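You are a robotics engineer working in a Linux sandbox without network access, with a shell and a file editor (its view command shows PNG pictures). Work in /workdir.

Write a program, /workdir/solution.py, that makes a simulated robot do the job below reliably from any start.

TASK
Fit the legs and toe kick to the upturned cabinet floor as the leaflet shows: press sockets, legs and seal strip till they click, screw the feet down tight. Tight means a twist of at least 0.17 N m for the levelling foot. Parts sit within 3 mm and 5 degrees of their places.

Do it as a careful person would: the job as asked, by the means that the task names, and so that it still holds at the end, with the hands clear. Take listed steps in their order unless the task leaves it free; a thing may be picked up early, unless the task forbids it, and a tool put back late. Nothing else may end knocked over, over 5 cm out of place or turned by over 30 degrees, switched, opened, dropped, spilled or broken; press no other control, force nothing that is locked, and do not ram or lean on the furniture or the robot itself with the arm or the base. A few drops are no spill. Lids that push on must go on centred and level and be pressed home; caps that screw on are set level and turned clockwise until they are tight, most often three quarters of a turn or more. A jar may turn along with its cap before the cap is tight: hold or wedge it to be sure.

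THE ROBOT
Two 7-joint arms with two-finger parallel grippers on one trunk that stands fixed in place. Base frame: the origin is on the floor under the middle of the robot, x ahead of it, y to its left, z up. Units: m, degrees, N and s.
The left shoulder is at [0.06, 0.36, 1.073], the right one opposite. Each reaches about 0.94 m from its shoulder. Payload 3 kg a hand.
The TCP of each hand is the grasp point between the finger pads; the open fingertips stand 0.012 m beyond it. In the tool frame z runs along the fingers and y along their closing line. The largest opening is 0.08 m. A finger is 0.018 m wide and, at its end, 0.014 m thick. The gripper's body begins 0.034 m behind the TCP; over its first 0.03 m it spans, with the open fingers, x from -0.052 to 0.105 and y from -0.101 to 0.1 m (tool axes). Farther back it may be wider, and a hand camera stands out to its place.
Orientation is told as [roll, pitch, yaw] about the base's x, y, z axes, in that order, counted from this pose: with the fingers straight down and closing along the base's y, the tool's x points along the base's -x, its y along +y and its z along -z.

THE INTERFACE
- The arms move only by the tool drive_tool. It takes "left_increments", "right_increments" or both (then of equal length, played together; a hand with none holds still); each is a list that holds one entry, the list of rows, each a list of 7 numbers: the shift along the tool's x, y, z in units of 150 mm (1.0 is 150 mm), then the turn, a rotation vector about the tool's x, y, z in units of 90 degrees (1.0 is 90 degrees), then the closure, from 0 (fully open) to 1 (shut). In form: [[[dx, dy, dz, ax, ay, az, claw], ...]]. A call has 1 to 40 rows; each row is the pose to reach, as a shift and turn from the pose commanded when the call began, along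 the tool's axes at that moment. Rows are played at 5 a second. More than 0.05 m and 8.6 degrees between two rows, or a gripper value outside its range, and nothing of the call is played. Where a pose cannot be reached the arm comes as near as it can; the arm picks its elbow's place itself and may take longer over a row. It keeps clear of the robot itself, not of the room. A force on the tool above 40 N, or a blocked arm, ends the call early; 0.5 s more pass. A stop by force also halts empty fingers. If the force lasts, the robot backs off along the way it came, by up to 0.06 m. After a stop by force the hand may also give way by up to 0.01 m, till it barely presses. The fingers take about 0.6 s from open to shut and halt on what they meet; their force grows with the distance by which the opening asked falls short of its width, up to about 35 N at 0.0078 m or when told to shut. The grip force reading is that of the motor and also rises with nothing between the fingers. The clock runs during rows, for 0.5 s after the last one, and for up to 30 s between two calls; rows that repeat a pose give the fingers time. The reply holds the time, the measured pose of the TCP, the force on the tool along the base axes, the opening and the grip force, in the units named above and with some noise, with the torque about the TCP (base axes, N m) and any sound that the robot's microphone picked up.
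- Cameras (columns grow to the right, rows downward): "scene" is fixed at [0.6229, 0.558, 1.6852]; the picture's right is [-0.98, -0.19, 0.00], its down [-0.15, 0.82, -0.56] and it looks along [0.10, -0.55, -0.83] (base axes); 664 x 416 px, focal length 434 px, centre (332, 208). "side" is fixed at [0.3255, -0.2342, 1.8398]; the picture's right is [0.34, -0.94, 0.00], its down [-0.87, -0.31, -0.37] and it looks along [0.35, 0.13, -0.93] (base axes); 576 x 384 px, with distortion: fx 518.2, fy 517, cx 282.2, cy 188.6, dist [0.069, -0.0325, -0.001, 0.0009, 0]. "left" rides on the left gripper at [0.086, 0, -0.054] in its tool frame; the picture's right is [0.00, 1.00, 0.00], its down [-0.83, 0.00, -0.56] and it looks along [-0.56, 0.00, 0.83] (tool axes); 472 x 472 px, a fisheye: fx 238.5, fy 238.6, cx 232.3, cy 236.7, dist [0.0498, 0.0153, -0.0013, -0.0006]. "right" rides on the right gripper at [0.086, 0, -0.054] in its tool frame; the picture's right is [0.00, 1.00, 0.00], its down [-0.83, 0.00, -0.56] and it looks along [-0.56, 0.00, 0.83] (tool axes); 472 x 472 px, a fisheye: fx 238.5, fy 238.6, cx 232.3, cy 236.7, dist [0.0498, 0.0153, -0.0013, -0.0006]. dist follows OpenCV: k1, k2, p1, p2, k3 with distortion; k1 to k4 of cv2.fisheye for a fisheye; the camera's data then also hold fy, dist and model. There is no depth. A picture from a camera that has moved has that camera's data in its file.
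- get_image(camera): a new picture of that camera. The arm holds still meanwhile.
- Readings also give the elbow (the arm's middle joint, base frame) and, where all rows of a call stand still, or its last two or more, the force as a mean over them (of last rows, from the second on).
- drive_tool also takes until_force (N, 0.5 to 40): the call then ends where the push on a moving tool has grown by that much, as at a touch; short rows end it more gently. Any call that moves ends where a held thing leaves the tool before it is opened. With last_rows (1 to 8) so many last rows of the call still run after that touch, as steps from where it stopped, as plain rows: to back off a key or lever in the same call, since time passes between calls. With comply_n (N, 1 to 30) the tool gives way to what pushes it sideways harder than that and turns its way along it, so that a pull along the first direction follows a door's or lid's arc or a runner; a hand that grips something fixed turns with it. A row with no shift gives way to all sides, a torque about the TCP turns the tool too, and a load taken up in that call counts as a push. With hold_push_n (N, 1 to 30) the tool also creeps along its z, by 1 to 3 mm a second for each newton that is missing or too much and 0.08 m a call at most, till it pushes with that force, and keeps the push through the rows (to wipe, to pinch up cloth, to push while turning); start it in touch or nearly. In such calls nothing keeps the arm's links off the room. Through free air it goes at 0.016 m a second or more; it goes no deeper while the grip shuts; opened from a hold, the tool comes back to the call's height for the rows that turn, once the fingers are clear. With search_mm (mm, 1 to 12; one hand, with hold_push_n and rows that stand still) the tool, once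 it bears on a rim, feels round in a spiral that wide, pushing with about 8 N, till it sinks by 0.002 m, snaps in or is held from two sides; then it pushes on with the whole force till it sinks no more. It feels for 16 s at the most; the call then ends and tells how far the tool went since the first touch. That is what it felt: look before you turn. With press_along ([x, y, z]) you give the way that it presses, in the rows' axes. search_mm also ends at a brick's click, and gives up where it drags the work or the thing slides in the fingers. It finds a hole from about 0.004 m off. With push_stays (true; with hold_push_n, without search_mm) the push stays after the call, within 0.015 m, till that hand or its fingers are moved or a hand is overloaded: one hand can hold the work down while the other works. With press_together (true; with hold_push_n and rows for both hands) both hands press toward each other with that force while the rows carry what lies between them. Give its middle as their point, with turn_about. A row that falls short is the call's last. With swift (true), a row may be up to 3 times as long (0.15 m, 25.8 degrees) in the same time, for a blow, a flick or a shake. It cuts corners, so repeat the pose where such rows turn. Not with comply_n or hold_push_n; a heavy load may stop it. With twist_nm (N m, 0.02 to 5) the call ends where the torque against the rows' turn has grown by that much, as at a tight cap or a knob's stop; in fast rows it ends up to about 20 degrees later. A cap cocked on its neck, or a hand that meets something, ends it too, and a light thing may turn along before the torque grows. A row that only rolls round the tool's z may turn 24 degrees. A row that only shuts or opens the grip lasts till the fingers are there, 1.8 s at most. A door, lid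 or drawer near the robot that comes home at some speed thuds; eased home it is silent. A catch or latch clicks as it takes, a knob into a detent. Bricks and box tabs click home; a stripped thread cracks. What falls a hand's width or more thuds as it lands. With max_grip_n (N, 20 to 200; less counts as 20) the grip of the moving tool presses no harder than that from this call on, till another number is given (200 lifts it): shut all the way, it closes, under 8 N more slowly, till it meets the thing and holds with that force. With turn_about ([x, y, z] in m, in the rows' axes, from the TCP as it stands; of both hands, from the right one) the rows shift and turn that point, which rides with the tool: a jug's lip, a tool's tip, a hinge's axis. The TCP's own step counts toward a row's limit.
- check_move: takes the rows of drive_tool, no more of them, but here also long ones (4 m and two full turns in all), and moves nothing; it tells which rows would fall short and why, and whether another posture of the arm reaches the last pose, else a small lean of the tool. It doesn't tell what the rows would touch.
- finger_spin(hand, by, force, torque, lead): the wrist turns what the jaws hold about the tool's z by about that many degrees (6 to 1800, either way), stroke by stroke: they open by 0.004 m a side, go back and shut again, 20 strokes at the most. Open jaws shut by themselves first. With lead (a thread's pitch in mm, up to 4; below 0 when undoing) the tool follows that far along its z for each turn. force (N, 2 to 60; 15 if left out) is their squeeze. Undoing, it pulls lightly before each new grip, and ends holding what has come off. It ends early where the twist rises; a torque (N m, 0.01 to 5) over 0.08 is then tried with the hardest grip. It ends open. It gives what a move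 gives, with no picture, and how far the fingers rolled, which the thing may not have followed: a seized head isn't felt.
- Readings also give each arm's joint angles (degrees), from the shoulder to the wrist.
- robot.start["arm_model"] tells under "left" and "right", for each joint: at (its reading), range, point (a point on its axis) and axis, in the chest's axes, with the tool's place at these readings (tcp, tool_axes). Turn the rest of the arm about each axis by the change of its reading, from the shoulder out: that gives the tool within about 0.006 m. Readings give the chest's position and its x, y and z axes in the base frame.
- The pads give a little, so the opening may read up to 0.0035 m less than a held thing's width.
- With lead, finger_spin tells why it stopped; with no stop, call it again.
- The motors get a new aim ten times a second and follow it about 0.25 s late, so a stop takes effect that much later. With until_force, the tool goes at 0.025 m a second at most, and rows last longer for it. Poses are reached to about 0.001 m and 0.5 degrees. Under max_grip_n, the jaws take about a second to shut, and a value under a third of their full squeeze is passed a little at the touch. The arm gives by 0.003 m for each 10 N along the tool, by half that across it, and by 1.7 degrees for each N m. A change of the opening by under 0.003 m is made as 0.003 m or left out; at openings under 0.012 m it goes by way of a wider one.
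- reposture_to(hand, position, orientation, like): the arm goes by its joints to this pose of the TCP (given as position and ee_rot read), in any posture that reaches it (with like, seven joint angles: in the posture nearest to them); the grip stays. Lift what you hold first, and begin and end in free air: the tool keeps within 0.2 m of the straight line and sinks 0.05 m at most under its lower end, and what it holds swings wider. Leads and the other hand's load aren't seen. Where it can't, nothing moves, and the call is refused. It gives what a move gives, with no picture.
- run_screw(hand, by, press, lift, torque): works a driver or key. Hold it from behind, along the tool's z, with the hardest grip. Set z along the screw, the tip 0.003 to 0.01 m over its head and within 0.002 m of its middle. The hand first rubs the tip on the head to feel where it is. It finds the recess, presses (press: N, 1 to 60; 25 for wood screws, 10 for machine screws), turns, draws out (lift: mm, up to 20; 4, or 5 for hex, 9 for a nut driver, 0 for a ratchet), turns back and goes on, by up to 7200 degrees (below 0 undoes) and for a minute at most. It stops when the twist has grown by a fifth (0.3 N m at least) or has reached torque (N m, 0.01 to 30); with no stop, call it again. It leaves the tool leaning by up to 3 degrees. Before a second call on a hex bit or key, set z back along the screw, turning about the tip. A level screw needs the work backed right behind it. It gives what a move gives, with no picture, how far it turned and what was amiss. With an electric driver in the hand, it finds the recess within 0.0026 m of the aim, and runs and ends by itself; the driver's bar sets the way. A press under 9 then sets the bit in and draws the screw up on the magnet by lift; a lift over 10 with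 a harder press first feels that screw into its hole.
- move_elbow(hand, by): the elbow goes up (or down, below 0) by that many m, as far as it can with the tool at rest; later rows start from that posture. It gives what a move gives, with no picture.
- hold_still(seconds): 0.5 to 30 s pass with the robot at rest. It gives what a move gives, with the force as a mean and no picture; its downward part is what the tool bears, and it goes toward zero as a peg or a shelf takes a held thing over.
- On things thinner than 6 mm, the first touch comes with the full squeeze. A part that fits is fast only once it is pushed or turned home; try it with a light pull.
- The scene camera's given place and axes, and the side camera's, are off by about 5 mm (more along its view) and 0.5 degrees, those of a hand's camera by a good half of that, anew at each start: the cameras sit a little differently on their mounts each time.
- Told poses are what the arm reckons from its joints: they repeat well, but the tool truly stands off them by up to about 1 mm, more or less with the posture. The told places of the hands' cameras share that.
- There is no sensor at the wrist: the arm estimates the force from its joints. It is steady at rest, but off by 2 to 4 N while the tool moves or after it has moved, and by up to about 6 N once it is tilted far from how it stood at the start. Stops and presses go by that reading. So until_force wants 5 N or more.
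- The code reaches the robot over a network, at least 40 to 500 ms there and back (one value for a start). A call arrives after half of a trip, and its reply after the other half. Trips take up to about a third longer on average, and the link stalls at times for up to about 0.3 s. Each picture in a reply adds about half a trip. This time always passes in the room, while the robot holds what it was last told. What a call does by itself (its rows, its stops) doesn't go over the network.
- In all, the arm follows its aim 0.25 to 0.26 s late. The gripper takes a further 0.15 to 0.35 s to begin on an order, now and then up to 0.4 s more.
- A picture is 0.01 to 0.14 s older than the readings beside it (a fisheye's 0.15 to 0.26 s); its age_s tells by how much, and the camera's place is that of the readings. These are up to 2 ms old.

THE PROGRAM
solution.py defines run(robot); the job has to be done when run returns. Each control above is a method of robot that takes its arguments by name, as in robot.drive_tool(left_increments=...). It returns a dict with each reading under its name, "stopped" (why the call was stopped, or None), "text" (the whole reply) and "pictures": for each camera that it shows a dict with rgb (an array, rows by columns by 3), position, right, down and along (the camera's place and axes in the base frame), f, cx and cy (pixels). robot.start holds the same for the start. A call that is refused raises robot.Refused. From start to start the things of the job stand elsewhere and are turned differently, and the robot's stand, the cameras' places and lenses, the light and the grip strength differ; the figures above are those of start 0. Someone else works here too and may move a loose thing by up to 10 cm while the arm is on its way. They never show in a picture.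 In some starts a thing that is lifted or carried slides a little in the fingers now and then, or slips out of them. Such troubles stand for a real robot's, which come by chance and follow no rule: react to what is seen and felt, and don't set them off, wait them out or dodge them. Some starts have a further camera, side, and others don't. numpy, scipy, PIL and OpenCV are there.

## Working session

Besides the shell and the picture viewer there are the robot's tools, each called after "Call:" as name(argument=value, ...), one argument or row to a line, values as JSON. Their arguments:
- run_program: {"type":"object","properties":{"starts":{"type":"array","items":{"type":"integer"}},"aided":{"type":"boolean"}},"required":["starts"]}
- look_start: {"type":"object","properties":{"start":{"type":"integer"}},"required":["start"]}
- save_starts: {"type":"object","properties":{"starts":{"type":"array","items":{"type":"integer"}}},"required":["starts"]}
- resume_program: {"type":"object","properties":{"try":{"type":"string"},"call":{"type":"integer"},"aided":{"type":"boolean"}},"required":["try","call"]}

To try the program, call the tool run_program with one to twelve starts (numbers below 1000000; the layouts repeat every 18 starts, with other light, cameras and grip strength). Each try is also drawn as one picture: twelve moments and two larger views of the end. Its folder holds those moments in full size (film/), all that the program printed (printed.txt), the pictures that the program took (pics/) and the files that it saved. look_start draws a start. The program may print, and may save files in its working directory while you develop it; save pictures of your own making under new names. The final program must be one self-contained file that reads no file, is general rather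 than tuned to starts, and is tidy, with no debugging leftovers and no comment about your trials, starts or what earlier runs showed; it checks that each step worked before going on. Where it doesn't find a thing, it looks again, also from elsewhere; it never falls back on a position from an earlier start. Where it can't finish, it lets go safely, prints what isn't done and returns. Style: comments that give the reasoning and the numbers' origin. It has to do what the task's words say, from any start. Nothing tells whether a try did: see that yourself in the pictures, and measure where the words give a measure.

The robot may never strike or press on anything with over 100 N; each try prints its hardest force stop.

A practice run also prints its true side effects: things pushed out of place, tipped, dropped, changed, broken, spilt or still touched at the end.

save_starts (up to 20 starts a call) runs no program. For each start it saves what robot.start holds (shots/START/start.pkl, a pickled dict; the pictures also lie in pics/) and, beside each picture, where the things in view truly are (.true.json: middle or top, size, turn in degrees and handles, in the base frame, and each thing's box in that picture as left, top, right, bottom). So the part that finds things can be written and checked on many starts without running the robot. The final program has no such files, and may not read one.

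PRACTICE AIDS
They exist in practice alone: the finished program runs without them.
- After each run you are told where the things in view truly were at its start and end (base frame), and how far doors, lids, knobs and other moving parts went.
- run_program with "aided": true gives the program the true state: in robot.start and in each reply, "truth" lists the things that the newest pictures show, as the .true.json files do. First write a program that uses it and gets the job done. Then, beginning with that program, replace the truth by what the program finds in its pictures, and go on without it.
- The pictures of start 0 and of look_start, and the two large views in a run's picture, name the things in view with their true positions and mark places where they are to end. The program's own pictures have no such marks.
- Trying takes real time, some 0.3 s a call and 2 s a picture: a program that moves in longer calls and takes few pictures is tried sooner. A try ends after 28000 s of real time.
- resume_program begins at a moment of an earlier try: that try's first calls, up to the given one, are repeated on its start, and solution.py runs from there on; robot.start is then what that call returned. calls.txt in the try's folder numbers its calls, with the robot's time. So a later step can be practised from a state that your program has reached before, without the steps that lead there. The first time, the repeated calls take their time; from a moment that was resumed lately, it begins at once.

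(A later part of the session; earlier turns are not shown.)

Call:
run_program(
  starts=[31,32,33,34,35,36,37,38,39,40,41,42],
  aided=true,
)

```text
start 31: the program ran to its end; ended at 933 s after 401 calls; force stops 0; side effects: none; picture: runs/030_start31/film.png
truly, at the start (base frame, m): toe kick board middle [0.693, -0.401, 0.76], turned -175.0 degrees; leg socket middle [0.758, 0.143, 0.74], turned -165.0 degrees; leg socket middle [0.586, 0.119, 0.74], turned 83.0 degrees; leg socket middle [0.707, 0.345, 0.74], turned 164.0 degrees; leg socket middle [0.566, 0.216, 0.74], turned 173.0 degrees; cabinet leg middle [0.665, 0.109, 0.736], turned 104.0 degrees; cabinet leg middle [0.67, 0.242, 0.736], turned 50.0 degrees; cabinet leg middle [0.792, 0.31, 0.736], turned 64.0 degrees; cabinet leg middle [0.935, 0.294, 0.736], turned 67.0 degrees; levelling foot middle [0.595, -0.29, 0.736], turned -98.0 degrees; levelling foot middle [0.673, -0.299, 0.736], turned -85.0 degrees; levelling foot middle [0.756, -0.292, 0.736], turned -67.0 degrees; levelling foot middle [0.884, -0.381, 0.736], turned -136.0 degrees; floor seal strip middle [0.704, -0.489, 0.73], turned -174.0 degrees; door plank middle [0.655, 0.428, 0.732], turned 0.0 degrees; cabinet floor panel middle [0.688, -0.085, 0.729], turned -90.0 degrees
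truly, at the end (base frame, m): toe kick board middle [0.693, -0.401, 0.76], turned -175.0 degrees; leg socket middle [0.644, 0.009, 0.748], turned 180.0 degrees; leg socket middle [0.774, -0.181, 0.748], turned 90.0 degrees; leg socket middle [0.644, -0.181, 0.748], turned 180.0 degrees; leg socket middle [0.774, 0.009, 0.748], turned 180.0 degrees; cabinet leg middle [0.774, 0.009, 0.783], turned -60.0 degrees; cabinet leg middle [0.774, -0.181, 0.783], turned 59.0 degrees; cabinet leg middle [0.644, 0.009, 0.783], turned -1.0 degrees; cabinet leg middle [0.959, 0.229, 0.736], turned -12.0 degrees; levelling foot middle [0.595, -0.29, 0.736], turned -98.0 degrees; levelling foot middle [0.673, -0.299, 0.736], turned -85.0 degrees; levelling foot middle [0.756, -0.292, 0.736], turned -67.0 degrees; levelling foot middle [0.884, -0.381, 0.736], turned -136.0 degrees; floor seal strip middle [0.704, -0.489, 0.73], turned -174.0 degrees; door plank middle [0.655, 0.578, 0.732], turned 0.0 degrees; door plank middle [0.655, 0.503, 0.732], turned 0.0 degrees
Trouble: the leg slipped out of the left hand.
Trouble: there is less room round the leg than it seemed.
Trouble: the right hand did not get hold of the leg.
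Trouble: the leg is not where it was.
Trouble: no leg is in sight and in reach.
Trouble: no leg is in sight and in reach.
Trouble: no leg is in sight and in reach.
Not done: leg, toe kick, foot, foot, foot, foot, seal strip.

start 32: the program ran to its end; ended at 627 s after 317 calls; force stops 0; side effects: none; picture: runs/030_start32/film.png
truly, at the start (base frame, m): toe kick board middle [0.697, -0.387, 0.76], turned 178.0 degrees; leg socket middle [0.583, 0.318, 0.74], turned 115.0 degrees; leg socket middle [0.713, 0.202, 0.74], turned -43.0 degrees; leg socket middle [0.542, 0.106, 0.74], turned 178.0 degrees; leg socket middle [0.746, 0.112, 0.74], turned 82.0 degrees; cabinet leg middle [0.644, 0.109, 0.736], turned 128.0 degrees; cabinet leg middle [0.7, 0.305, 0.736], turned 58.0 degrees; cabinet leg middle [0.539, 0.19, 0.736], turned 94.0 degrees; cabinet leg middle [0.921, 0.32, 0.736], turned -88.0 degrees; levelling foot middle [0.569, -0.305, 0.736], turned -95.0 degrees; levelling foot middle [0.697, -0.289, 0.736], turned -89.0 degrees; levelling foot middle [0.912, -0.309, 0.736], turned 94.0 degrees; levelling foot middle [0.819, -0.285, 0.736], turned 156.0 degrees; floor seal strip middle [0.761, -0.48, 0.73], turned 3.0 degrees; cabinet floor panel middle [0.688, -0.085, 0.729], turned -90.0 degrees; cabinet leg leaflet middle [0.934, -0.025, 0.853], turned -90.0 degrees
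truly, at the end (base frame, m): toe kick board middle [0.697, -0.387, 0.76], turned 178.0 degrees; leg socket middle [0.642, 0.01, 0.748], turned 90.0 degrees; leg socket middle [0.772, 0.011, 0.748], turned 1.0 degrees; leg socket middle [0.773, -0.179, 0.748], turned -180.0 degrees; leg socket middle [0.643, -0.18, 0.748], turned 90.0 degrees; cabinet leg middle [0.642, 0.01, 0.783], turned -75.0 degrees; cabinet leg middle [0.773, -0.179, 0.783], turned 59.0 degrees; cabinet leg middle [0.772, 0.011, 0.783], turned -60.0 degrees; cabinet leg middle [0.967, 0.276, 0.736], turned 20.0 degrees; levelling foot middle [0.569, -0.305, 0.736], turned -95.0 degrees; levelling foot middle [0.697, -0.289, 0.736], turned -89.0 degrees; levelling foot middle [0.912, -0.309, 0.736], turned 94.0 degrees; levelling foot middle [0.819, -0.285, 0.736], turned 156.0 degrees; floor seal strip middle [0.761, -0.48, 0.73], turned 3.0 degrees; door plank middle [0.655, 0.578, 0.732], turned 0.0 degrees; door plank middle [0.655, 0.503, 0.732], turned 0.0 degrees
Trouble: the left hand did not get hold of the leg.
Trouble: no leg is in sight and in reach.
Trouble: no leg is in sight and in reach.
Trouble: no leg is in sight and in reach.
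Not done: leg, toe kick, foot, foot, foot, foot, seal strip.

start 33: the program ran to its end; ended at 1395 s after 709 calls; force stops 0; side effects: none; picture: runs/030_start33/film.png
truly, at the start (base frame, m): toe kick board middle [0.671, -0.373, 0.76], turned -4.0 degrees; leg socket middle [0.736, 0.217, 0.74], turned -74.0 degrees; leg socket middle [0.698, 0.106, 0.74], turned 43.0 degrees; leg socket middle [0.551, 0.088, 0.74], turned 87.0 degrees; leg socket middle [0.601, 0.257, 0.74], turned 32.0 degrees; cabinet leg middle [0.889, 0.267, 0.736], turned 174.0 degrees; cabinet leg middle [0.797, 0.363, 0.736], turned -76.0 degrees; cabinet leg middle [0.571, 0.167, 0.736], turned -138.0 degrees; cabinet leg middle [0.774, 0.095, 0.736], turned 148.0 degrees; levelling foot middle [0.567, -0.276, 0.736], turned -91.0 degrees; levelling foot middle [0.668, -0.285, 0.736], turned -104.0 degrees; levelling foot middle [0.777, -0.274, 0.736], turned -97.0 degrees; levelling foot middle [0.854, -0.377, 0.736], turned 73.0 degrees; floor seal strip middle [0.739, -0.484, 0.73], turned 0.0 degrees; cabinet floor panel middle [0.688, -0.085, 0.729], turned -90.0 degrees
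truly, at the end (base frame, m): toe kick board middle [0.63, -0.084, 0.778], turned -90.0 degrees; leg socket middle [0.643, 0.011, 0.748], turned -90.0 degrees; leg socket middle [0.642, -0.179, 0.748], turned 90.0 degrees; leg socket middle [0.772, -0.18, 0.748], turned 0.0 degrees; leg socket middle [0.773, 0.01, 0.748], turned 90.0 degrees; cabinet leg middle [0.642, -0.179, 0.783], turned 49.0 degrees; cabinet leg middle [0.773, 0.01, 0.783], turned 30.0 degrees; cabinet leg middle [0.772, -0.18, 0.783], turned 59.0 degrees; cabinet leg middle [0.643, 0.011, 0.783], turned -86.0 degrees; levelling foot middle [0.773, 0.01, 0.824], turned -77.0 degrees; levelling foot middle [0.643, 0.011, 0.824], turned 2.0 degrees; levelling foot middle [0.772, -0.18, 0.824], turned 24.0 degrees; levelling foot middle [0.642, -0.179, 0.824], turned 163.0 degrees; floor seal strip middle [0.605, -0.084, 0.818], turned 90.0 degrees; door plank middle [0.655, 0.578, 0.732], turned 0.0 degrees; door plank middle [0.655, 0.503, 0.732], turned 0.0 degrees
All parts are fitted.

start 34: the program ran to its end; ended at 1608 s after 740 calls; force stops 0; side effects: none; picture: runs/030_start34/film.png
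truly, at the start (base frame, m): toe kick board middle [0.668, -0.37, 0.76], turned -179.0 degrees; leg socket middle [0.628, 0.126, 0.74], turned -88.0 degrees; leg socket middle [0.59, 0.276, 0.74], turned -32.0 degrees; leg socket middle [0.757, 0.231, 0.74], turned 65.0 degrees; leg socket middle [0.757, 0.139, 0.74], turned -104.0 degrees; cabinet leg middle [0.834, 0.338, 0.736], turned -8.0 degrees; cabinet leg middle [0.667, 0.212, 0.736], turned 89.0 degrees; cabinet leg middle [0.851, 0.234, 0.736], turned 175.0 degrees; cabinet leg middle [0.543, 0.153, 0.736], turned 66.0 degrees; levelling foot middle [0.578, -0.279, 0.736], turned -177.0 degrees; levelling foot middle [0.669, -0.282, 0.736], turned -87.0 degrees; levelling foot middle [0.815, -0.288, 0.736], turned -82.0 degrees; levelling foot middle [0.902, -0.325, 0.736], turned 30.0 degrees; floor seal strip middle [0.678, -0.441, 0.73], turned 1.0 degrees; cabinet floor panel middle [0.688, -0.085, 0.729], turned -90.0 degrees; door plank middle [0.655, 0.428, 0.732], turned 0.0 degrees
truly, at the end (base frame, m): toe kick board middle [0.629, -0.087, 0.778], turned -90.0 degrees; leg socket middle [0.772, -0.181, 0.748], turned -90.0 degrees; leg socket middle [0.642, -0.181, 0.748], turned 0.0 degrees; leg socket middle [0.772, 0.009, 0.748], turned 90.0 degrees; leg socket middle [0.642, 0.009, 0.748], turned -90.0 degrees; cabinet leg middle [0.772, -0.181, 0.783], turned 65.0 degrees; cabinet leg middle [0.642, 0.009, 0.783], turned 76.0 degrees; cabinet leg middle [0.642, -0.181, 0.783], turned 60.0 degrees; cabinet leg middle [0.772, 0.009, 0.783], turned -72.0 degrees; levelling foot middle [0.642, 0.009, 0.824], turned -134.0 degrees; levelling foot middle [0.772, -0.181, 0.824], turned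 3.0 degrees; levelling foot middle [0.772, 0.009, 0.824], turned 68.0 degrees; levelling foot middle [0.642, -0.181, 0.824], turned 155.0 degrees; floor seal strip middle [0.604, -0.087, 0.818], turned 90.0 degrees; door plank middle [0.655, 0.578, 0.732], turned 0.0 degrees; door plank middle [0.655, 0.503, 0.732], turned 0.0 degrees
Trouble: the socket is not where it was.
Trouble: the leg slipped out of the right hand.
All parts are fitted.

start 35: the program ran to its end; ended at 1483 s after 702 calls; force stops 0; side effects: none; picture: runs/030_start35/film.png
truly, at the start (base frame, m): toe kick board middle [0.833, -0.386, 0.76], turned 175.0 degrees; leg socket middle [0.612, 0.123, 0.74], turned -36.0 degrees; leg socket middle [0.598, 0.295, 0.74], turned 69.0 degrees; leg socket middle [0.766, 0.126, 0.74], turned -98.0 degrees; leg socket middle [0.675, 0.208, 0.74], turned -79.0 degrees; cabinet leg middle [0.773, 0.222, 0.736], turned 156.0 degrees; cabinet leg middle [0.897, 0.263, 0.736], turned 32.0 degrees; cabinet leg middle [0.742, 0.364, 0.736], turned 164.0 degrees; cabinet leg middle [0.825, 0.326, 0.736], turned -85.0 degrees; levelling foot middle [0.64, -0.357, 0.736], turned 92.0 degrees; levelling foot middle [0.636, -0.269, 0.736], turned -87.0 degrees; levelling foot middle [0.861, -0.286, 0.736], turned 9.0 degrees; levelling foot middle [0.581, -0.435, 0.736], turned -57.0 degrees; floor seal strip middle [0.81, -0.493, 0.73], turned 171.0 degrees; door plank middle [0.655, 0.428, 0.732], turned 0.0 degrees; cabinet floor panel middle [0.688, -0.085, 0.729], turned -90.0 degrees
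truly, at the end (base frame, m): toe kick board middle [0.631, -0.085, 0.778], turned -90.0 degrees; leg socket middle [0.773, -0.18, 0.748], turned -90.0 degrees; leg socket middle [0.773, 0.01, 0.748], turned 90.0 degrees; leg socket middle [0.643, -0.18, 0.748], turned -90.0 degrees; leg socket middle [0.643, 0.01, 0.748], turned -90.0 degrees; cabinet leg middle [0.643, 0.01, 0.783], turned 75.0 degrees; cabinet leg middle [0.643, -0.18, 0.783], turned -102.0 degrees; cabinet leg middle [0.773, 0.01, 0.783], turned 45.0 degrees; cabinet leg middle [0.773, -0.18, 0.783], turned 60.0 degrees; levelling foot middle [0.773, 0.01, 0.824], turned 122.0 degrees; levelling foot middle [0.643, 0.01, 0.824], turned 18.0 degrees; levelling foot middle [0.643, -0.18, 0.824], turned 129.0 degrees; levelling foot middle [0.773, -0.18, 0.824], turned 78.0 degrees; floor seal strip middle [0.606, -0.084, 0.818], turned 90.0 degrees; door plank middle [0.655, 0.578, 0.732], turned 0.0 degrees; door plank middle [0.655, 0.503, 0.732], turned 0.0 degrees
Trouble: the leg is not where it was.
All parts are fitted.

start 36: the program ran to its end; ended at 1282 s after 709 calls; force stops 0; side effects: none; picture: runs/030_start36/film.png
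truly, at the start (base frame, m): toe kick board middle [0.692, -0.388, 0.76], turned -180.0 degrees; leg socket middle [0.612, 0.118, 0.74], turned 137.0 degrees; leg socket middle [0.78, 0.343, 0.74], turned -28.0 degrees; leg socket middle [0.708, 0.124, 0.74], turned 65.0 degrees; leg socket middle [0.925, 0.328, 0.74], turned -129.0 degrees; cabinet leg middle [0.706, 0.285, 0.736], turned -97.0 degrees; cabinet leg middle [0.811, 0.25, 0.736], turned 162.0 degrees; cabinet leg middle [0.917, 0.25, 0.736], turned 176.0 degrees; cabinet leg middle [0.606, 0.235, 0.736], turned 99.0 degrees; levelling foot middle [0.583, -0.266, 0.736], turned -175.0 degrees; levelling foot middle [0.653, -0.294, 0.736], turned -93.0 degrees; levelling foot middle [0.784, -0.295, 0.736], turned 34.0 degrees; levelling foot middle [0.891, -0.347, 0.736], turned -23.0 degrees; floor seal strip middle [0.7, -0.488, 0.73], turned 171.0 degrees; cabinet floor panel middle [0.688, -0.085, 0.729], turned -90.0 degrees
truly, at the end (base frame, m): toe kick board middle [0.63, -0.084, 0.778], turned -90.0 degrees; leg socket middle [0.774, 0.01, 0.748], turned 180.0 degrees; leg socket middle [0.644, 0.011, 0.748], turned -91.0 degrees; leg socket middle [0.773, -0.18, 0.748], turned 90.0 degrees; leg socket middle [0.643, -0.179, 0.748], turned 180.0 degrees; cabinet leg middle [0.774, 0.01, 0.783], turned 45.0 degrees; cabinet leg middle [0.773, -0.18, 0.783], turned 61.0 degrees; cabinet leg middle [0.643, -0.179, 0.783], turned 71.0 degrees; cabinet leg middle [0.644, 0.011, 0.783], turned -75.0 degrees; levelling foot middle [0.644, 0.011, 0.824], turned 12.0 degrees; levelling foot middle [0.773, -0.18, 0.824], turned -48.0 degrees; levelling foot middle [0.774, 0.01, 0.824], turned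 109.0 degrees; levelling foot middle [0.643, -0.179, 0.824], turned 127.0 degrees; floor seal strip middle [0.605, -0.084, 0.818], turned -90.0 degrees; door plank middle [0.655, 0.578, 0.732], turned 0.0 degrees; door plank middle [0.655, 0.503, 0.732], turned 0.0 degrees
All parts are fitted.

start 37: the program ran to its end; ended at 1473 s after 701 calls; force stops 0; side effects: none; picture: runs/030_start37/film.png
truly, at the start (base frame, m): toe kick board middle [0.774, -0.395, 0.76], turned -179.0 degrees; leg socket middle [0.568, 0.316, 0.74], turned 157.0 degrees; leg socket middle [0.768, 0.132, 0.74], turned -166.0 degrees; leg socket middle [0.561, 0.197, 0.74], turned 110.0 degrees; leg socket middle [0.677, 0.357, 0.74], turned -87.0 degrees; cabinet leg middle [0.671, 0.221, 0.736], turned 48.0 degrees; cabinet leg middle [0.785, 0.236, 0.736], turned 95.0 degrees; cabinet leg middle [0.934, 0.252, 0.736], turned 170.0 degrees; cabinet leg middle [0.811, 0.355, 0.736], turned 75.0 degrees; levelling foot middle [0.571, -0.28, 0.736], turned -108.0 degrees; levelling foot middle [0.656, -0.285, 0.736], turned -74.0 degrees; levelling foot middle [0.742, -0.285, 0.736], turned -110.0 degrees; levelling foot middle [0.869, -0.288, 0.736], turned -110.0 degrees; floor seal strip middle [0.68, -0.502, 0.73], turned 0.0 degrees; cabinet floor panel middle [0.688, -0.085, 0.729], turned -90.0 degrees; door plank middle [0.655, 0.428, 0.732], turned 0.0 degrees
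truly, at the end (base frame, m): toe kick board middle [0.629, -0.085, 0.778], turned -90.0 degrees; leg socket middle [0.772, 0.009, 0.748], turned -180.0 degrees; leg socket middle [0.642, 0.009, 0.748], turned 180.0 degrees; leg socket middle [0.772, -0.181, 0.748], turned 90.0 degrees; leg socket middle [0.642, -0.181, 0.748], turned 180.0 degrees; cabinet leg middle [0.772, 0.009, 0.783], turned 45.0 degrees; cabinet leg middle [0.642, 0.009, 0.783], turned 75.0 degrees; cabinet leg middle [0.642, -0.181, 0.783], turned 71.0 degrees; cabinet leg middle [0.772, -0.181, 0.783], turned 61.0 degrees; levelling foot middle [0.642, 0.009, 0.824], turned 11.0 degrees; levelling foot middle [0.772, -0.181, 0.824], turned 1.0 degrees; levelling foot middle [0.772, 0.009, 0.824], turned 55.0 degrees; levelling foot middle [0.642, -0.181, 0.824], turned -34.0 degrees; floor seal strip middle [0.604, -0.085, 0.818], turned 90.0 degrees; door plank middle [0.655, 0.578, 0.732], turned 0.0 degrees; door plank middle [0.655, 0.503, 0.732], turned 0.0 degrees
All parts are fitted.

start 38: the program ran to its end; ended at 1416 s after 663 calls; force stops 0; side effects: none; picture: runs/030_start38/film.png
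truly, at the start (base frame, m): toe kick board middle [0.835, -0.404, 0.76], turned -3.0 degrees; leg socket middle [0.575, 0.106, 0.74], turned 58.0 degrees; leg socket middle [0.715, 0.319, 0.74], turned 19.0 degrees; leg socket middle [0.637, 0.349, 0.74], turned 171.0 degrees; leg socket middle [0.686, 0.203, 0.74], turned 111.0 degrees; cabinet leg middle [0.69, 0.129, 0.736], turned 2.0 degrees; cabinet leg middle [0.606, 0.26, 0.736], turned -91.0 degrees; cabinet leg middle [0.805, 0.243, 0.736], turned 19.0 degrees; cabinet leg middle [0.876, 0.356, 0.736], turned -41.0 degrees; levelling foot middle [0.611, -0.287, 0.736], turned 30.0 degrees; levelling foot middle [0.721, -0.287, 0.736], turned -70.0 degrees; levelling foot middle [0.628, -0.395, 0.736], turned -101.0 degrees; levelling foot middle [0.827, -0.311, 0.736], turned 26.0 degrees; floor seal strip middle [0.714, -0.489, 0.73], turned 3.0 degrees; door plank middle [0.655, 0.428, 0.732], turned 0.0 degrees; door plank middle [0.655, 0.503, 0.732], turned 0.0 degrees
truly, at the end (base frame, m): toe kick board middle [0.629, -0.086, 0.778], turned -90.0 degrees; leg socket middle [0.772, 0.009, 0.748], turned 90.0 degrees; leg socket middle [0.642, 0.009, 0.748], turned 0.0 degrees; leg socket middle [0.642, -0.181, 0.748], turned 90.0 degrees; leg socket middle [0.772, -0.181, 0.748], turned 90.0 degrees; cabinet leg middle [0.642, 0.009, 0.783], turned 75.0 degrees; cabinet leg middle [0.772, 0.009, 0.783], turned 45.0 degrees; cabinet leg middle [0.772, -0.181, 0.783], turned 60.0 degrees; cabinet leg middle [0.642, -0.181, 0.783], turned 60.0 degrees; levelling foot middle [0.772, -0.181, 0.824], turned 135.0 degrees; levelling foot middle [0.642, 0.009, 0.824], turned 50.0 degrees; levelling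 foot middle [0.772, 0.009, 0.824], turned 34.0 degrees; levelling foot middle [0.642, -0.181, 0.824], turned 146.0 degrees; floor seal strip middle [0.604, -0.085, 0.819], turned 90.0 degrees; door plank middle [0.655, 0.578, 0.732], turned 0.0 degrees; door plank middle [0.655, 0.503, 0.732], turned 0.0 degrees
All parts are fitted.

start 39: the program ran to its end; ended at 1252 s after 681 calls; force stops 0; side effects: none; picture: runs/030_start39/film.png
truly, at the start (base frame, m): toe kick board middle [0.684, -0.389, 0.76], turned -176.0 degrees; leg socket middle [0.731, 0.275, 0.74], turned 33.0 degrees; leg socket middle [0.693, 0.123, 0.74], turned 85.0 degrees; leg socket middle [0.771, 0.124, 0.74], turned 23.0 degrees; leg socket middle [0.687, 0.357, 0.74], turned 13.0 degrees; cabinet leg middle [0.598, 0.17, 0.736], turned 71.0 degrees; cabinet leg middle [0.931, 0.374, 0.736], turned 160.0 degrees; cabinet leg middle [0.845, 0.251, 0.736], turned -104.0 degrees; cabinet leg middle [0.582, 0.3, 0.736], turned -14.0 degrees; levelling foot middle [0.58, -0.274, 0.736], turned 147.0 degrees; levelling foot middle [0.677, -0.289, 0.736], turned -92.0 degrees; levelling foot middle [0.768, -0.291, 0.736], turned -77.0 degrees; levelling foot middle [0.896, -0.35, 0.736], turned -98.0 degrees; floor seal strip middle [0.761, -0.484, 0.73], turned -4.0 degrees; cabinet floor panel middle [0.688, -0.085, 0.729], turned -90.0 degrees; cabinet leg leaflet middle [0.927, -0.021, 0.853], turned -90.0 degrees
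truly, at the end (base frame, m): toe kick board middle [0.629, -0.087, 0.778], turned -90.0 degrees; leg socket middle [0.772, -0.181, 0.748], turned 0.0 degrees; leg socket middle [0.772, 0.009, 0.748], turned 90.0 degrees; leg socket middle [0.642, 0.009, 0.748], turned 0.0 degrees; leg socket middle [0.642, -0.181, 0.748], turned 90.0 degrees; cabinet leg middle [0.772, 0.009, 0.783], turned -30.0 degrees; cabinet leg middle [0.642, -0.181, 0.783], turned 100.0 degrees; cabinet leg middle [0.642, 0.009, 0.783], turned 74.0 degrees; cabinet leg middle [0.772, -0.181, 0.783], turned 60.0 degrees; levelling foot middle [0.642, 0.009, 0.824], turned -138.0 degrees; levelling foot middle [0.772, -0.181, 0.824], turned -2.0 degrees; levelling foot middle [0.772, 0.009, 0.824], turned 58.0 degrees; levelling foot middle [0.642, -0.181, 0.824], turned 30.0 degrees; floor seal strip middle [0.604, -0.087, 0.819], turned 90.0 degrees; door plank middle [0.655, 0.578, 0.732], turned 0.0 degrees; door plank middle [0.655, 0.503, 0.732], turned 0.0 degrees
All parts are fitted.

start 40: the program ran to its end; ended at 1293 s after 629 calls; force stops 0; side effects: none; picture: runs/030_start40/film.png
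truly, at the start (base frame, m): toe kick board middle [0.694, -0.404, 0.76], turned 178.0 degrees; leg socket middle [0.689, 0.338, 0.74], turned 41.0 degrees; leg socket middle [0.57, 0.112, 0.74], turned 34.0 degrees; leg socket middle [0.579, 0.207, 0.74], turned 27.0 degrees; leg socket middle [0.572, 0.306, 0.74], turned 163.0 degrees; cabinet leg middle [0.731, 0.132, 0.736], turned -48.0 degrees; cabinet leg middle [0.873, 0.308, 0.736], turned 26.0 degrees; cabinet leg middle [0.755, 0.226, 0.736], turned -128.0 degrees; cabinet leg middle [0.654, 0.209, 0.736], turned -79.0 degrees; levelling foot middle [0.579, -0.321, 0.736], turned 86.0 degrees; levelling foot middle [0.678, -0.322, 0.736], turned -97.0 degrees; levelling foot middle [0.765, -0.311, 0.736], turned -94.0 degrees; levelling foot middle [0.94, -0.311, 0.736], turned -102.0 degrees; floor seal strip middle [0.665, -0.491, 0.73], turned 8.0 degrees; door plank middle [0.655, 0.428, 0.732], turned 0.0 degrees; cabinet floor panel middle [0.688, -0.085, 0.729], turned -90.0 degrees
truly, at the end (base frame, m): toe kick board middle [0.63, -0.084, 0.778], turned -90.0 degrees; leg socket middle [0.642, -0.179, 0.748], turned -90.0 degrees; leg socket middle [0.772, -0.179, 0.748], turned 0.0 degrees; leg socket middle [0.642, 0.011, 0.748], turned 0.0 degrees; leg socket middle [0.772, 0.011, 0.748], turned -180.0 degrees; cabinet leg middle [0.642, 0.011, 0.783], turned 75.0 degrees; cabinet leg middle [0.642, -0.179, 0.783], turned 60.0 degrees; cabinet leg middle [0.772, -0.179, 0.783], turned 60.0 degrees; cabinet leg middle [0.772, 0.011, 0.783], turned 45.0 degrees; levelling foot middle [0.642, 0.011, 0.824], turned -139.0 degrees; levelling foot middle [0.772, 0.011, 0.824], turned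 -66.0 degrees; levelling foot middle [0.772, -0.179, 0.824], turned 27.0 degrees; levelling foot middle [0.932, -0.278, 0.736], turned -105.0 degrees; floor seal strip middle [0.665, -0.491, 0.73], turned 8.0 degrees; door plank middle [0.655, 0.578, 0.732], turned 0.0 degrees; door plank middle [0.655, 0.503, 0.732], turned 0.0 degrees
Trouble: the right hand did not get hold of the foot.
Trouble: no foot is in sight and in reach.
Trouble: no foot is in sight and in reach.
Trouble: no foot is in sight and in reach.
Not done: foot, seal strip.

start 41: the program ran to its end; ended at 1416 s after 746 calls; force stops 0; side effects: none; picture: runs/030_start41/film.png
truly, at the start (base frame, m): toe kick board middle [0.79, -0.483, 0.76], turned 180.0 degrees; leg socket middle [0.741, 0.101, 0.74], turned 60.0 degrees; leg socket middle [0.674, 0.197, 0.74], turned -105.0 degrees; leg socket middle [0.688, 0.299, 0.74], turned -173.0 degrees; leg socket middle [0.91, 0.328, 0.74], turned 113.0 degrees; cabinet leg middle [0.616, 0.061, 0.736], turned -171.0 degrees; cabinet leg middle [0.58, 0.202, 0.736], turned -133.0 degrees; cabinet leg middle [0.773, 0.207, 0.736], turned 171.0 degrees; cabinet leg middle [0.837, 0.082, 0.736], turned 97.0 degrees; levelling foot middle [0.721, -0.399, 0.736], turned -67.0 degrees; levelling foot middle [0.735, -0.323, 0.736], turned -87.0 degrees; levelling foot middle [0.803, -0.37, 0.736], turned -2.0 degrees; levelling foot middle [0.902, -0.366, 0.736], turned -21.0 degrees; floor seal strip middle [0.747, -0.547, 0.73], turned -1.0 degrees; cabinet floor panel middle [0.738, -0.135, 0.729], turned -90.0 degrees
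truly, at the end (base frame, m): toe kick board middle [0.68, -0.135, 0.778], turned -90.0 degrees; leg socket middle [0.822, -0.041, 0.748], turned 0.0 degrees; leg socket middle [0.822, -0.231, 0.748], turned -90.0 degrees; leg socket middle [0.692, -0.041, 0.748], turned -180.0 degrees; leg socket middle [0.692, -0.231, 0.748], turned 0.0 degrees; cabinet leg middle [0.692, -0.041, 0.783], turned 75.0 degrees; cabinet leg middle [0.822, -0.041, 0.783], turned 30.0 degrees; cabinet leg middle [0.822, -0.231, 0.783], turned 60.0 degrees; cabinet leg middle [0.692, -0.231, 0.783], turned 66.0 degrees; levelling foot middle [0.822, -0.041, 0.824], turned -52.0 degrees; levelling foot middle [0.692, -0.041, 0.824], turned 4.0 degrees; levelling foot middle [0.822, -0.231, 0.824], turned 148.0 degrees; levelling foot middle [0.692, -0.231, 0.824], turned 114.0 degrees; floor seal strip middle [0.654, -0.135, 0.818], turned -90.0 degrees; door plank middle [0.705, 0.528, 0.732], turned 0.0 degrees; door plank middle [0.705, 0.453, 0.732], turned 0.0 degrees
All parts are fitted.

start 42: the program ran to its end; ended at 1213 s after 663 calls; force stops 0; side effects: none; picture: runs/030_start42/film.png
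truly, at the start (base frame, m): toe kick board middle [0.816, -0.4, 0.76], turned -176.0 degrees; leg socket middle [0.726, 0.339, 0.74], turned -105.0 degrees; leg socket middle [0.56, 0.312, 0.74], turned -2.0 degrees; leg socket middle [0.809, 0.323, 0.74], turned 104.0 degrees; leg socket middle [0.78, 0.206, 0.74], turned -167.0 degrees; cabinet leg middle [0.705, 0.252, 0.736], turned -76.0 degrees; cabinet leg middle [0.749, 0.105, 0.736], turned -24.0 degrees; cabinet leg middle [0.918, 0.258, 0.736], turned -51.0 degrees; cabinet leg middle [0.628, 0.107, 0.736], turned 12.0 degrees; levelling foot middle [0.579, -0.347, 0.736], turned 168.0 degrees; levelling foot middle [0.659, -0.312, 0.736], turned -97.0 degrees; levelling foot middle [0.755, -0.278, 0.736], turned -103.0 degrees; levelling foot middle [0.865, -0.29, 0.736], turned -106.0 degrees; floor seal strip middle [0.663, -0.472, 0.73], turned 179.0 degrees; door plank middle [0.655, 0.578, 0.732], turned 0.0 degrees; door plank middle [0.655, 0.503, 0.732], turned 0.0 degrees
truly, at the end (base frame, m): toe kick board middle [0.63, -0.086, 0.778], turned -90.0 degrees; leg socket middle [0.642, -0.181, 0.748], turned -90.0 degrees; leg socket middle [0.773, 0.009, 0.748], turned 0.0 degrees; leg socket middle [0.772, -0.181, 0.748], turned 89.0 degrees; leg socket middle [0.643, 0.009, 0.748], turned 180.0 degrees; cabinet leg middle [0.773, 0.009, 0.783], turned 30.0 degrees; cabinet leg middle [0.772, -0.181, 0.783], turned 59.0 degrees; cabinet leg middle [0.642, -0.181, 0.783], turned 44.0 degrees; cabinet leg middle [0.643, 0.009, 0.783], turned -75.0 degrees; levelling foot middle [0.773, 0.009, 0.824], turned -42.0 degrees; levelling foot middle [0.643, 0.009, 0.824], turned 23.0 degrees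; levelling foot middle [0.772, -0.181, 0.824], turned 17.0 degrees; levelling foot middle [0.642, -0.181, 0.824], turned 29.0 degrees; floor seal strip middle [0.604, -0.086, 0.818], turned -90.0 degrees; door plank middle [0.655, 0.578, 0.732], turned 0.0 degrees; door plank middle [0.655, 0.503, 0.732], turned 0.0 degrees
All parts are fitted.
```

```bash
cd /workdir/dev; for s in 31 32 40; do echo == $s; grep -n "AWKWARD" ../runs/030_start$s/log.txt | grep take | sed 's/  */ /g' | cut -c1-200; W=330 ./T 030_start$s "did not get hold" 7 0 | sed 's/  */ /g' | cut -c1-260; done; grep -h "> take.*AWKWARD" ../runs/030_start{33,34,35,36,37,38,39,41,42}/log.txt | sed 's/  */ /g' | cut -c1-200
```

```text
== 31
389:[ 255 484.9] > take Grasp(left leg90@[650.1 67.1 736.9] g1 AWKWARD [611.92 74.43 749.12] lean [-15.39 -28.27] yaw -4.4 cost 62)
404:[ 262 526.2] > take Grasp(right leg90@[651.3 67. 736.9] g1 AWKWARD [620.38 73.13 746.94] lean [-14.02 2.43] yaw 139.1 cost 70)
475:[ 298 608.7] > take Grasp(left leg90@[673.6 63. 736.9] g0 AWKWARD [688.11 57.73 745.49] lean [-10.84 5.51] yaw 0.7 cost 49)
553:[ 348 763.2] > take Grasp(left leg90@[934.7 293.5 736.9] g0 AWKWARD [933.73 310.8 749.48] lean [ 6.17 -41.17] yaw -151.8 cost 116)
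--- 030_start31 275
[ 268 559.0] . r 6 [ 630.7 -143.3 919.4] [-0.5, 7.9, 77.3] F [-0.3, -1.0, -1.1] o 0.0801 0.1 
[ 269 560.9] . r 6 [627.2 -44. 877.4] [4.3, 9.8, 104.2] F [-0.1, -0.8, -1.5] o 0.0801 0.0 
[ 270 563.0] . r 6 [624. 55. 833.6] [10.3, 8.5, 130.9] F [-0.5, -0.4, -0.9] o 0.0801 0.1 
[ 271 564.5] . r 4 [622.4 87.6 805.3] [12.3, 7.1, 140.1] F [-0.7, 0.1, -0.2] o 0.0801 0.0 
[ 272 564.5] look 44 right 
[ 273 566.3] . r 2 [620.9 84.2 790.3] [12.3, 7.1, 140.1] F [-0.7, 0.1, 0.4] o 0.0801 0.0 
[ 274 569.6] . r 9 {'until_force': 7} [618.8 73.5 746.9] [12.3, 7.1, 140.1] F [-0.1, 0.2, -0.7] o 0.0801 0.1 
[ 275 571.6] . r 2 {'max_grip_n': 200} [618.4 75.1 747.6] [12.2, 7.3, 140.2] F [-1.1, 2.3, -0.4] o 0.0 29.4 
[ 275 571.6] PRINT Trouble: the right hand did not get hold of the leg.
[ 275 571.6] > back_off
== 32
371:[ 265 469.1] > take Grasp(left leg90@[921.9 319.9 736.7] g1 AWKWARD [905.7 333.95 743.51] lean [-16.09 -20.03] yaw -54.5 cost 92)
--- 030_start32 272
[ 265 469.1] . l 4 [641.2 11.7 857.9] [-0.1, -0.4, -74.8] F [0.1, -0.3, -1.5] o 0.0458 0.0 
[ 265 469.1] ADVANCE leg 3
[ 265 469.1] > choose_grasp list function 3
[ 265 469.1] > choose_grasp list function
[ 265 469.1] > choose_grasp list function
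[ 265 469.1] < choose_grasp Grasp(left leg90@[921.9 319.9 736.7] g1 AWKWARD [905.7 333.95 743.51] lean [-16.09 -20.03] yaw -54.5 cost 92) 3.5s 
[ 265 469.1] > take Grasp(left leg90@[921.9 319.9 736.7] g1 AWKWARD [905.7 333.95 743.51] lean [-16.09 -20.03] yaw -54.5 cost 92)
[ 266 475.0] . l 6 [743.4 153.7 837.3] [4.7, -9.9, -66.7] F [0.5, 0.4, -1.5] o 0.0801 0.1 
[ 267 477.7] . l 6 [865.3 320.8 812.1] [7.7, -22.5, -57.8] F [0.5, 1.1, -2.4] o 0.0801 0.0 
[ 268 479.6] . l 3 [885.2 350.5 798.5] [7.6, -24.6, -56.0] F [-0.7, 0.4, -1.9] o 0.0801 0.1 
[ 269 479.6] look 43 left 
[ 270 480.9] . l 2 [889.7 346.7 784.4] [7.6, -24.5, -56.0] F [-1.3, 0.3, -1.3] o 0.0801 0.0 
[ 271 483.5] . l 10 {'until_force': 7} [905. 334.3 743.9] [7.6, -24.5, -56.0] F [-0.9, 0.8, -2.1] o 0.0801 0.1 
[ 272 485.5] . l 2 {'max_grip_n': 200} [905.1 334.1 744. ] [7.4, -24.8, -55.9] F [-0.4, 0.6, -1.7] o 0.0 34.1 
[ 272 485.5] PRINT Trouble: the left hand did not get hold of the leg.
[ 272 485.5] > back_off
== 40
758:[ 568 1125.5] > take Grasp(right foot@[ 938.4 -310.5 736.3] g0 AWKWARD [ 929.85 -305.57 761.83] lean [ 24.56 -45.18] yaw -161.3 cost 109)
--- 030_start40 580
[ 573 1142.7] . r 6 [ 867.4 -299.4 824. ] [-22.3, 42.5, 177.0] F [0.9, 1.1, 0.8] o 0.0799 0.0 
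[ 574 1143.8] . r move_elbow {'hand': 'right', 'by': 0.3} [ 867.5 -300.5 822.8] [-22.5, 42.5, 176.7] F [0.6, 0.1, 0.8] o 0.0799 0.1 
[ 575 1145.5] . r 5 [ 888.2 -328.8 798.5] [-12.1, 50.4, -167.0] F [2.1, 0.7, -0.7] o 0.0799 0.0 
[ 576 1145.5] look 62 right 
[ 577 1147.1] . r move_elbow {'hand': 'right', 'by': 0.3} [ 888.2 -328.9 798.7] [-12.1, 50.4, -167.1] F [2.4, 0.8, -0.9] o 0.0799 0.0 
[ 578 1148.3] . r 2 [ 899.9 -323.5 789.3] [-12.1, 50.4, -167.1] F [-0.2, 0.7, -0.6] o 0.0799 0.0 
[ 579 1150.8] . r 9 {'until_force': 7} [ 930.3 -306.5 762.5] [-12.2, 50.4, -167.1] F [1.0, 0.9, -1.1] o 0.0799 0.0 
[ 580 1152.8] . r 2 {'max_grip_n': 200} [ 931.1 -307.3 765.6] [-12.1, 50.8, -167.2] F [1.4, -1.4, 5.0] o 0.0 33.0 
[ 580 1152.8] PRINT Trouble: the right hand did not get hold of the foot.
[ 580 1152.8] > back_off
[ 278 555.1] > take Grasp(left leg90@[896.9 264.3 736.3] g1 AWKWARD [874.8 265.42 743.89] lean [ -5.8 -25.31] yaw -175.3 cost 73)
[ 294 500.0] > take Grasp(left leg90@[916.7 249.9 736.4] g0 AWKWARD [895.91 255.69 739.4 ] lean [-14.45 -41.43] yaw 164.2 cost 54)
[ 285 568.3] > take Grasp(left leg90@[934.3 252.1 736.4] g0 AWKWARD [912.36 258.72 739.71] lean [-14.92 -40.73] yaw 158.8 cost 70)
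[ 272 474.7] > take Grasp(left leg90@[930.7 375.5 736. ] g0 AWKWARD [905.89 383.05 738.91] lean [ -4.74 -22.39] yaw -18.7 cost 50)
```

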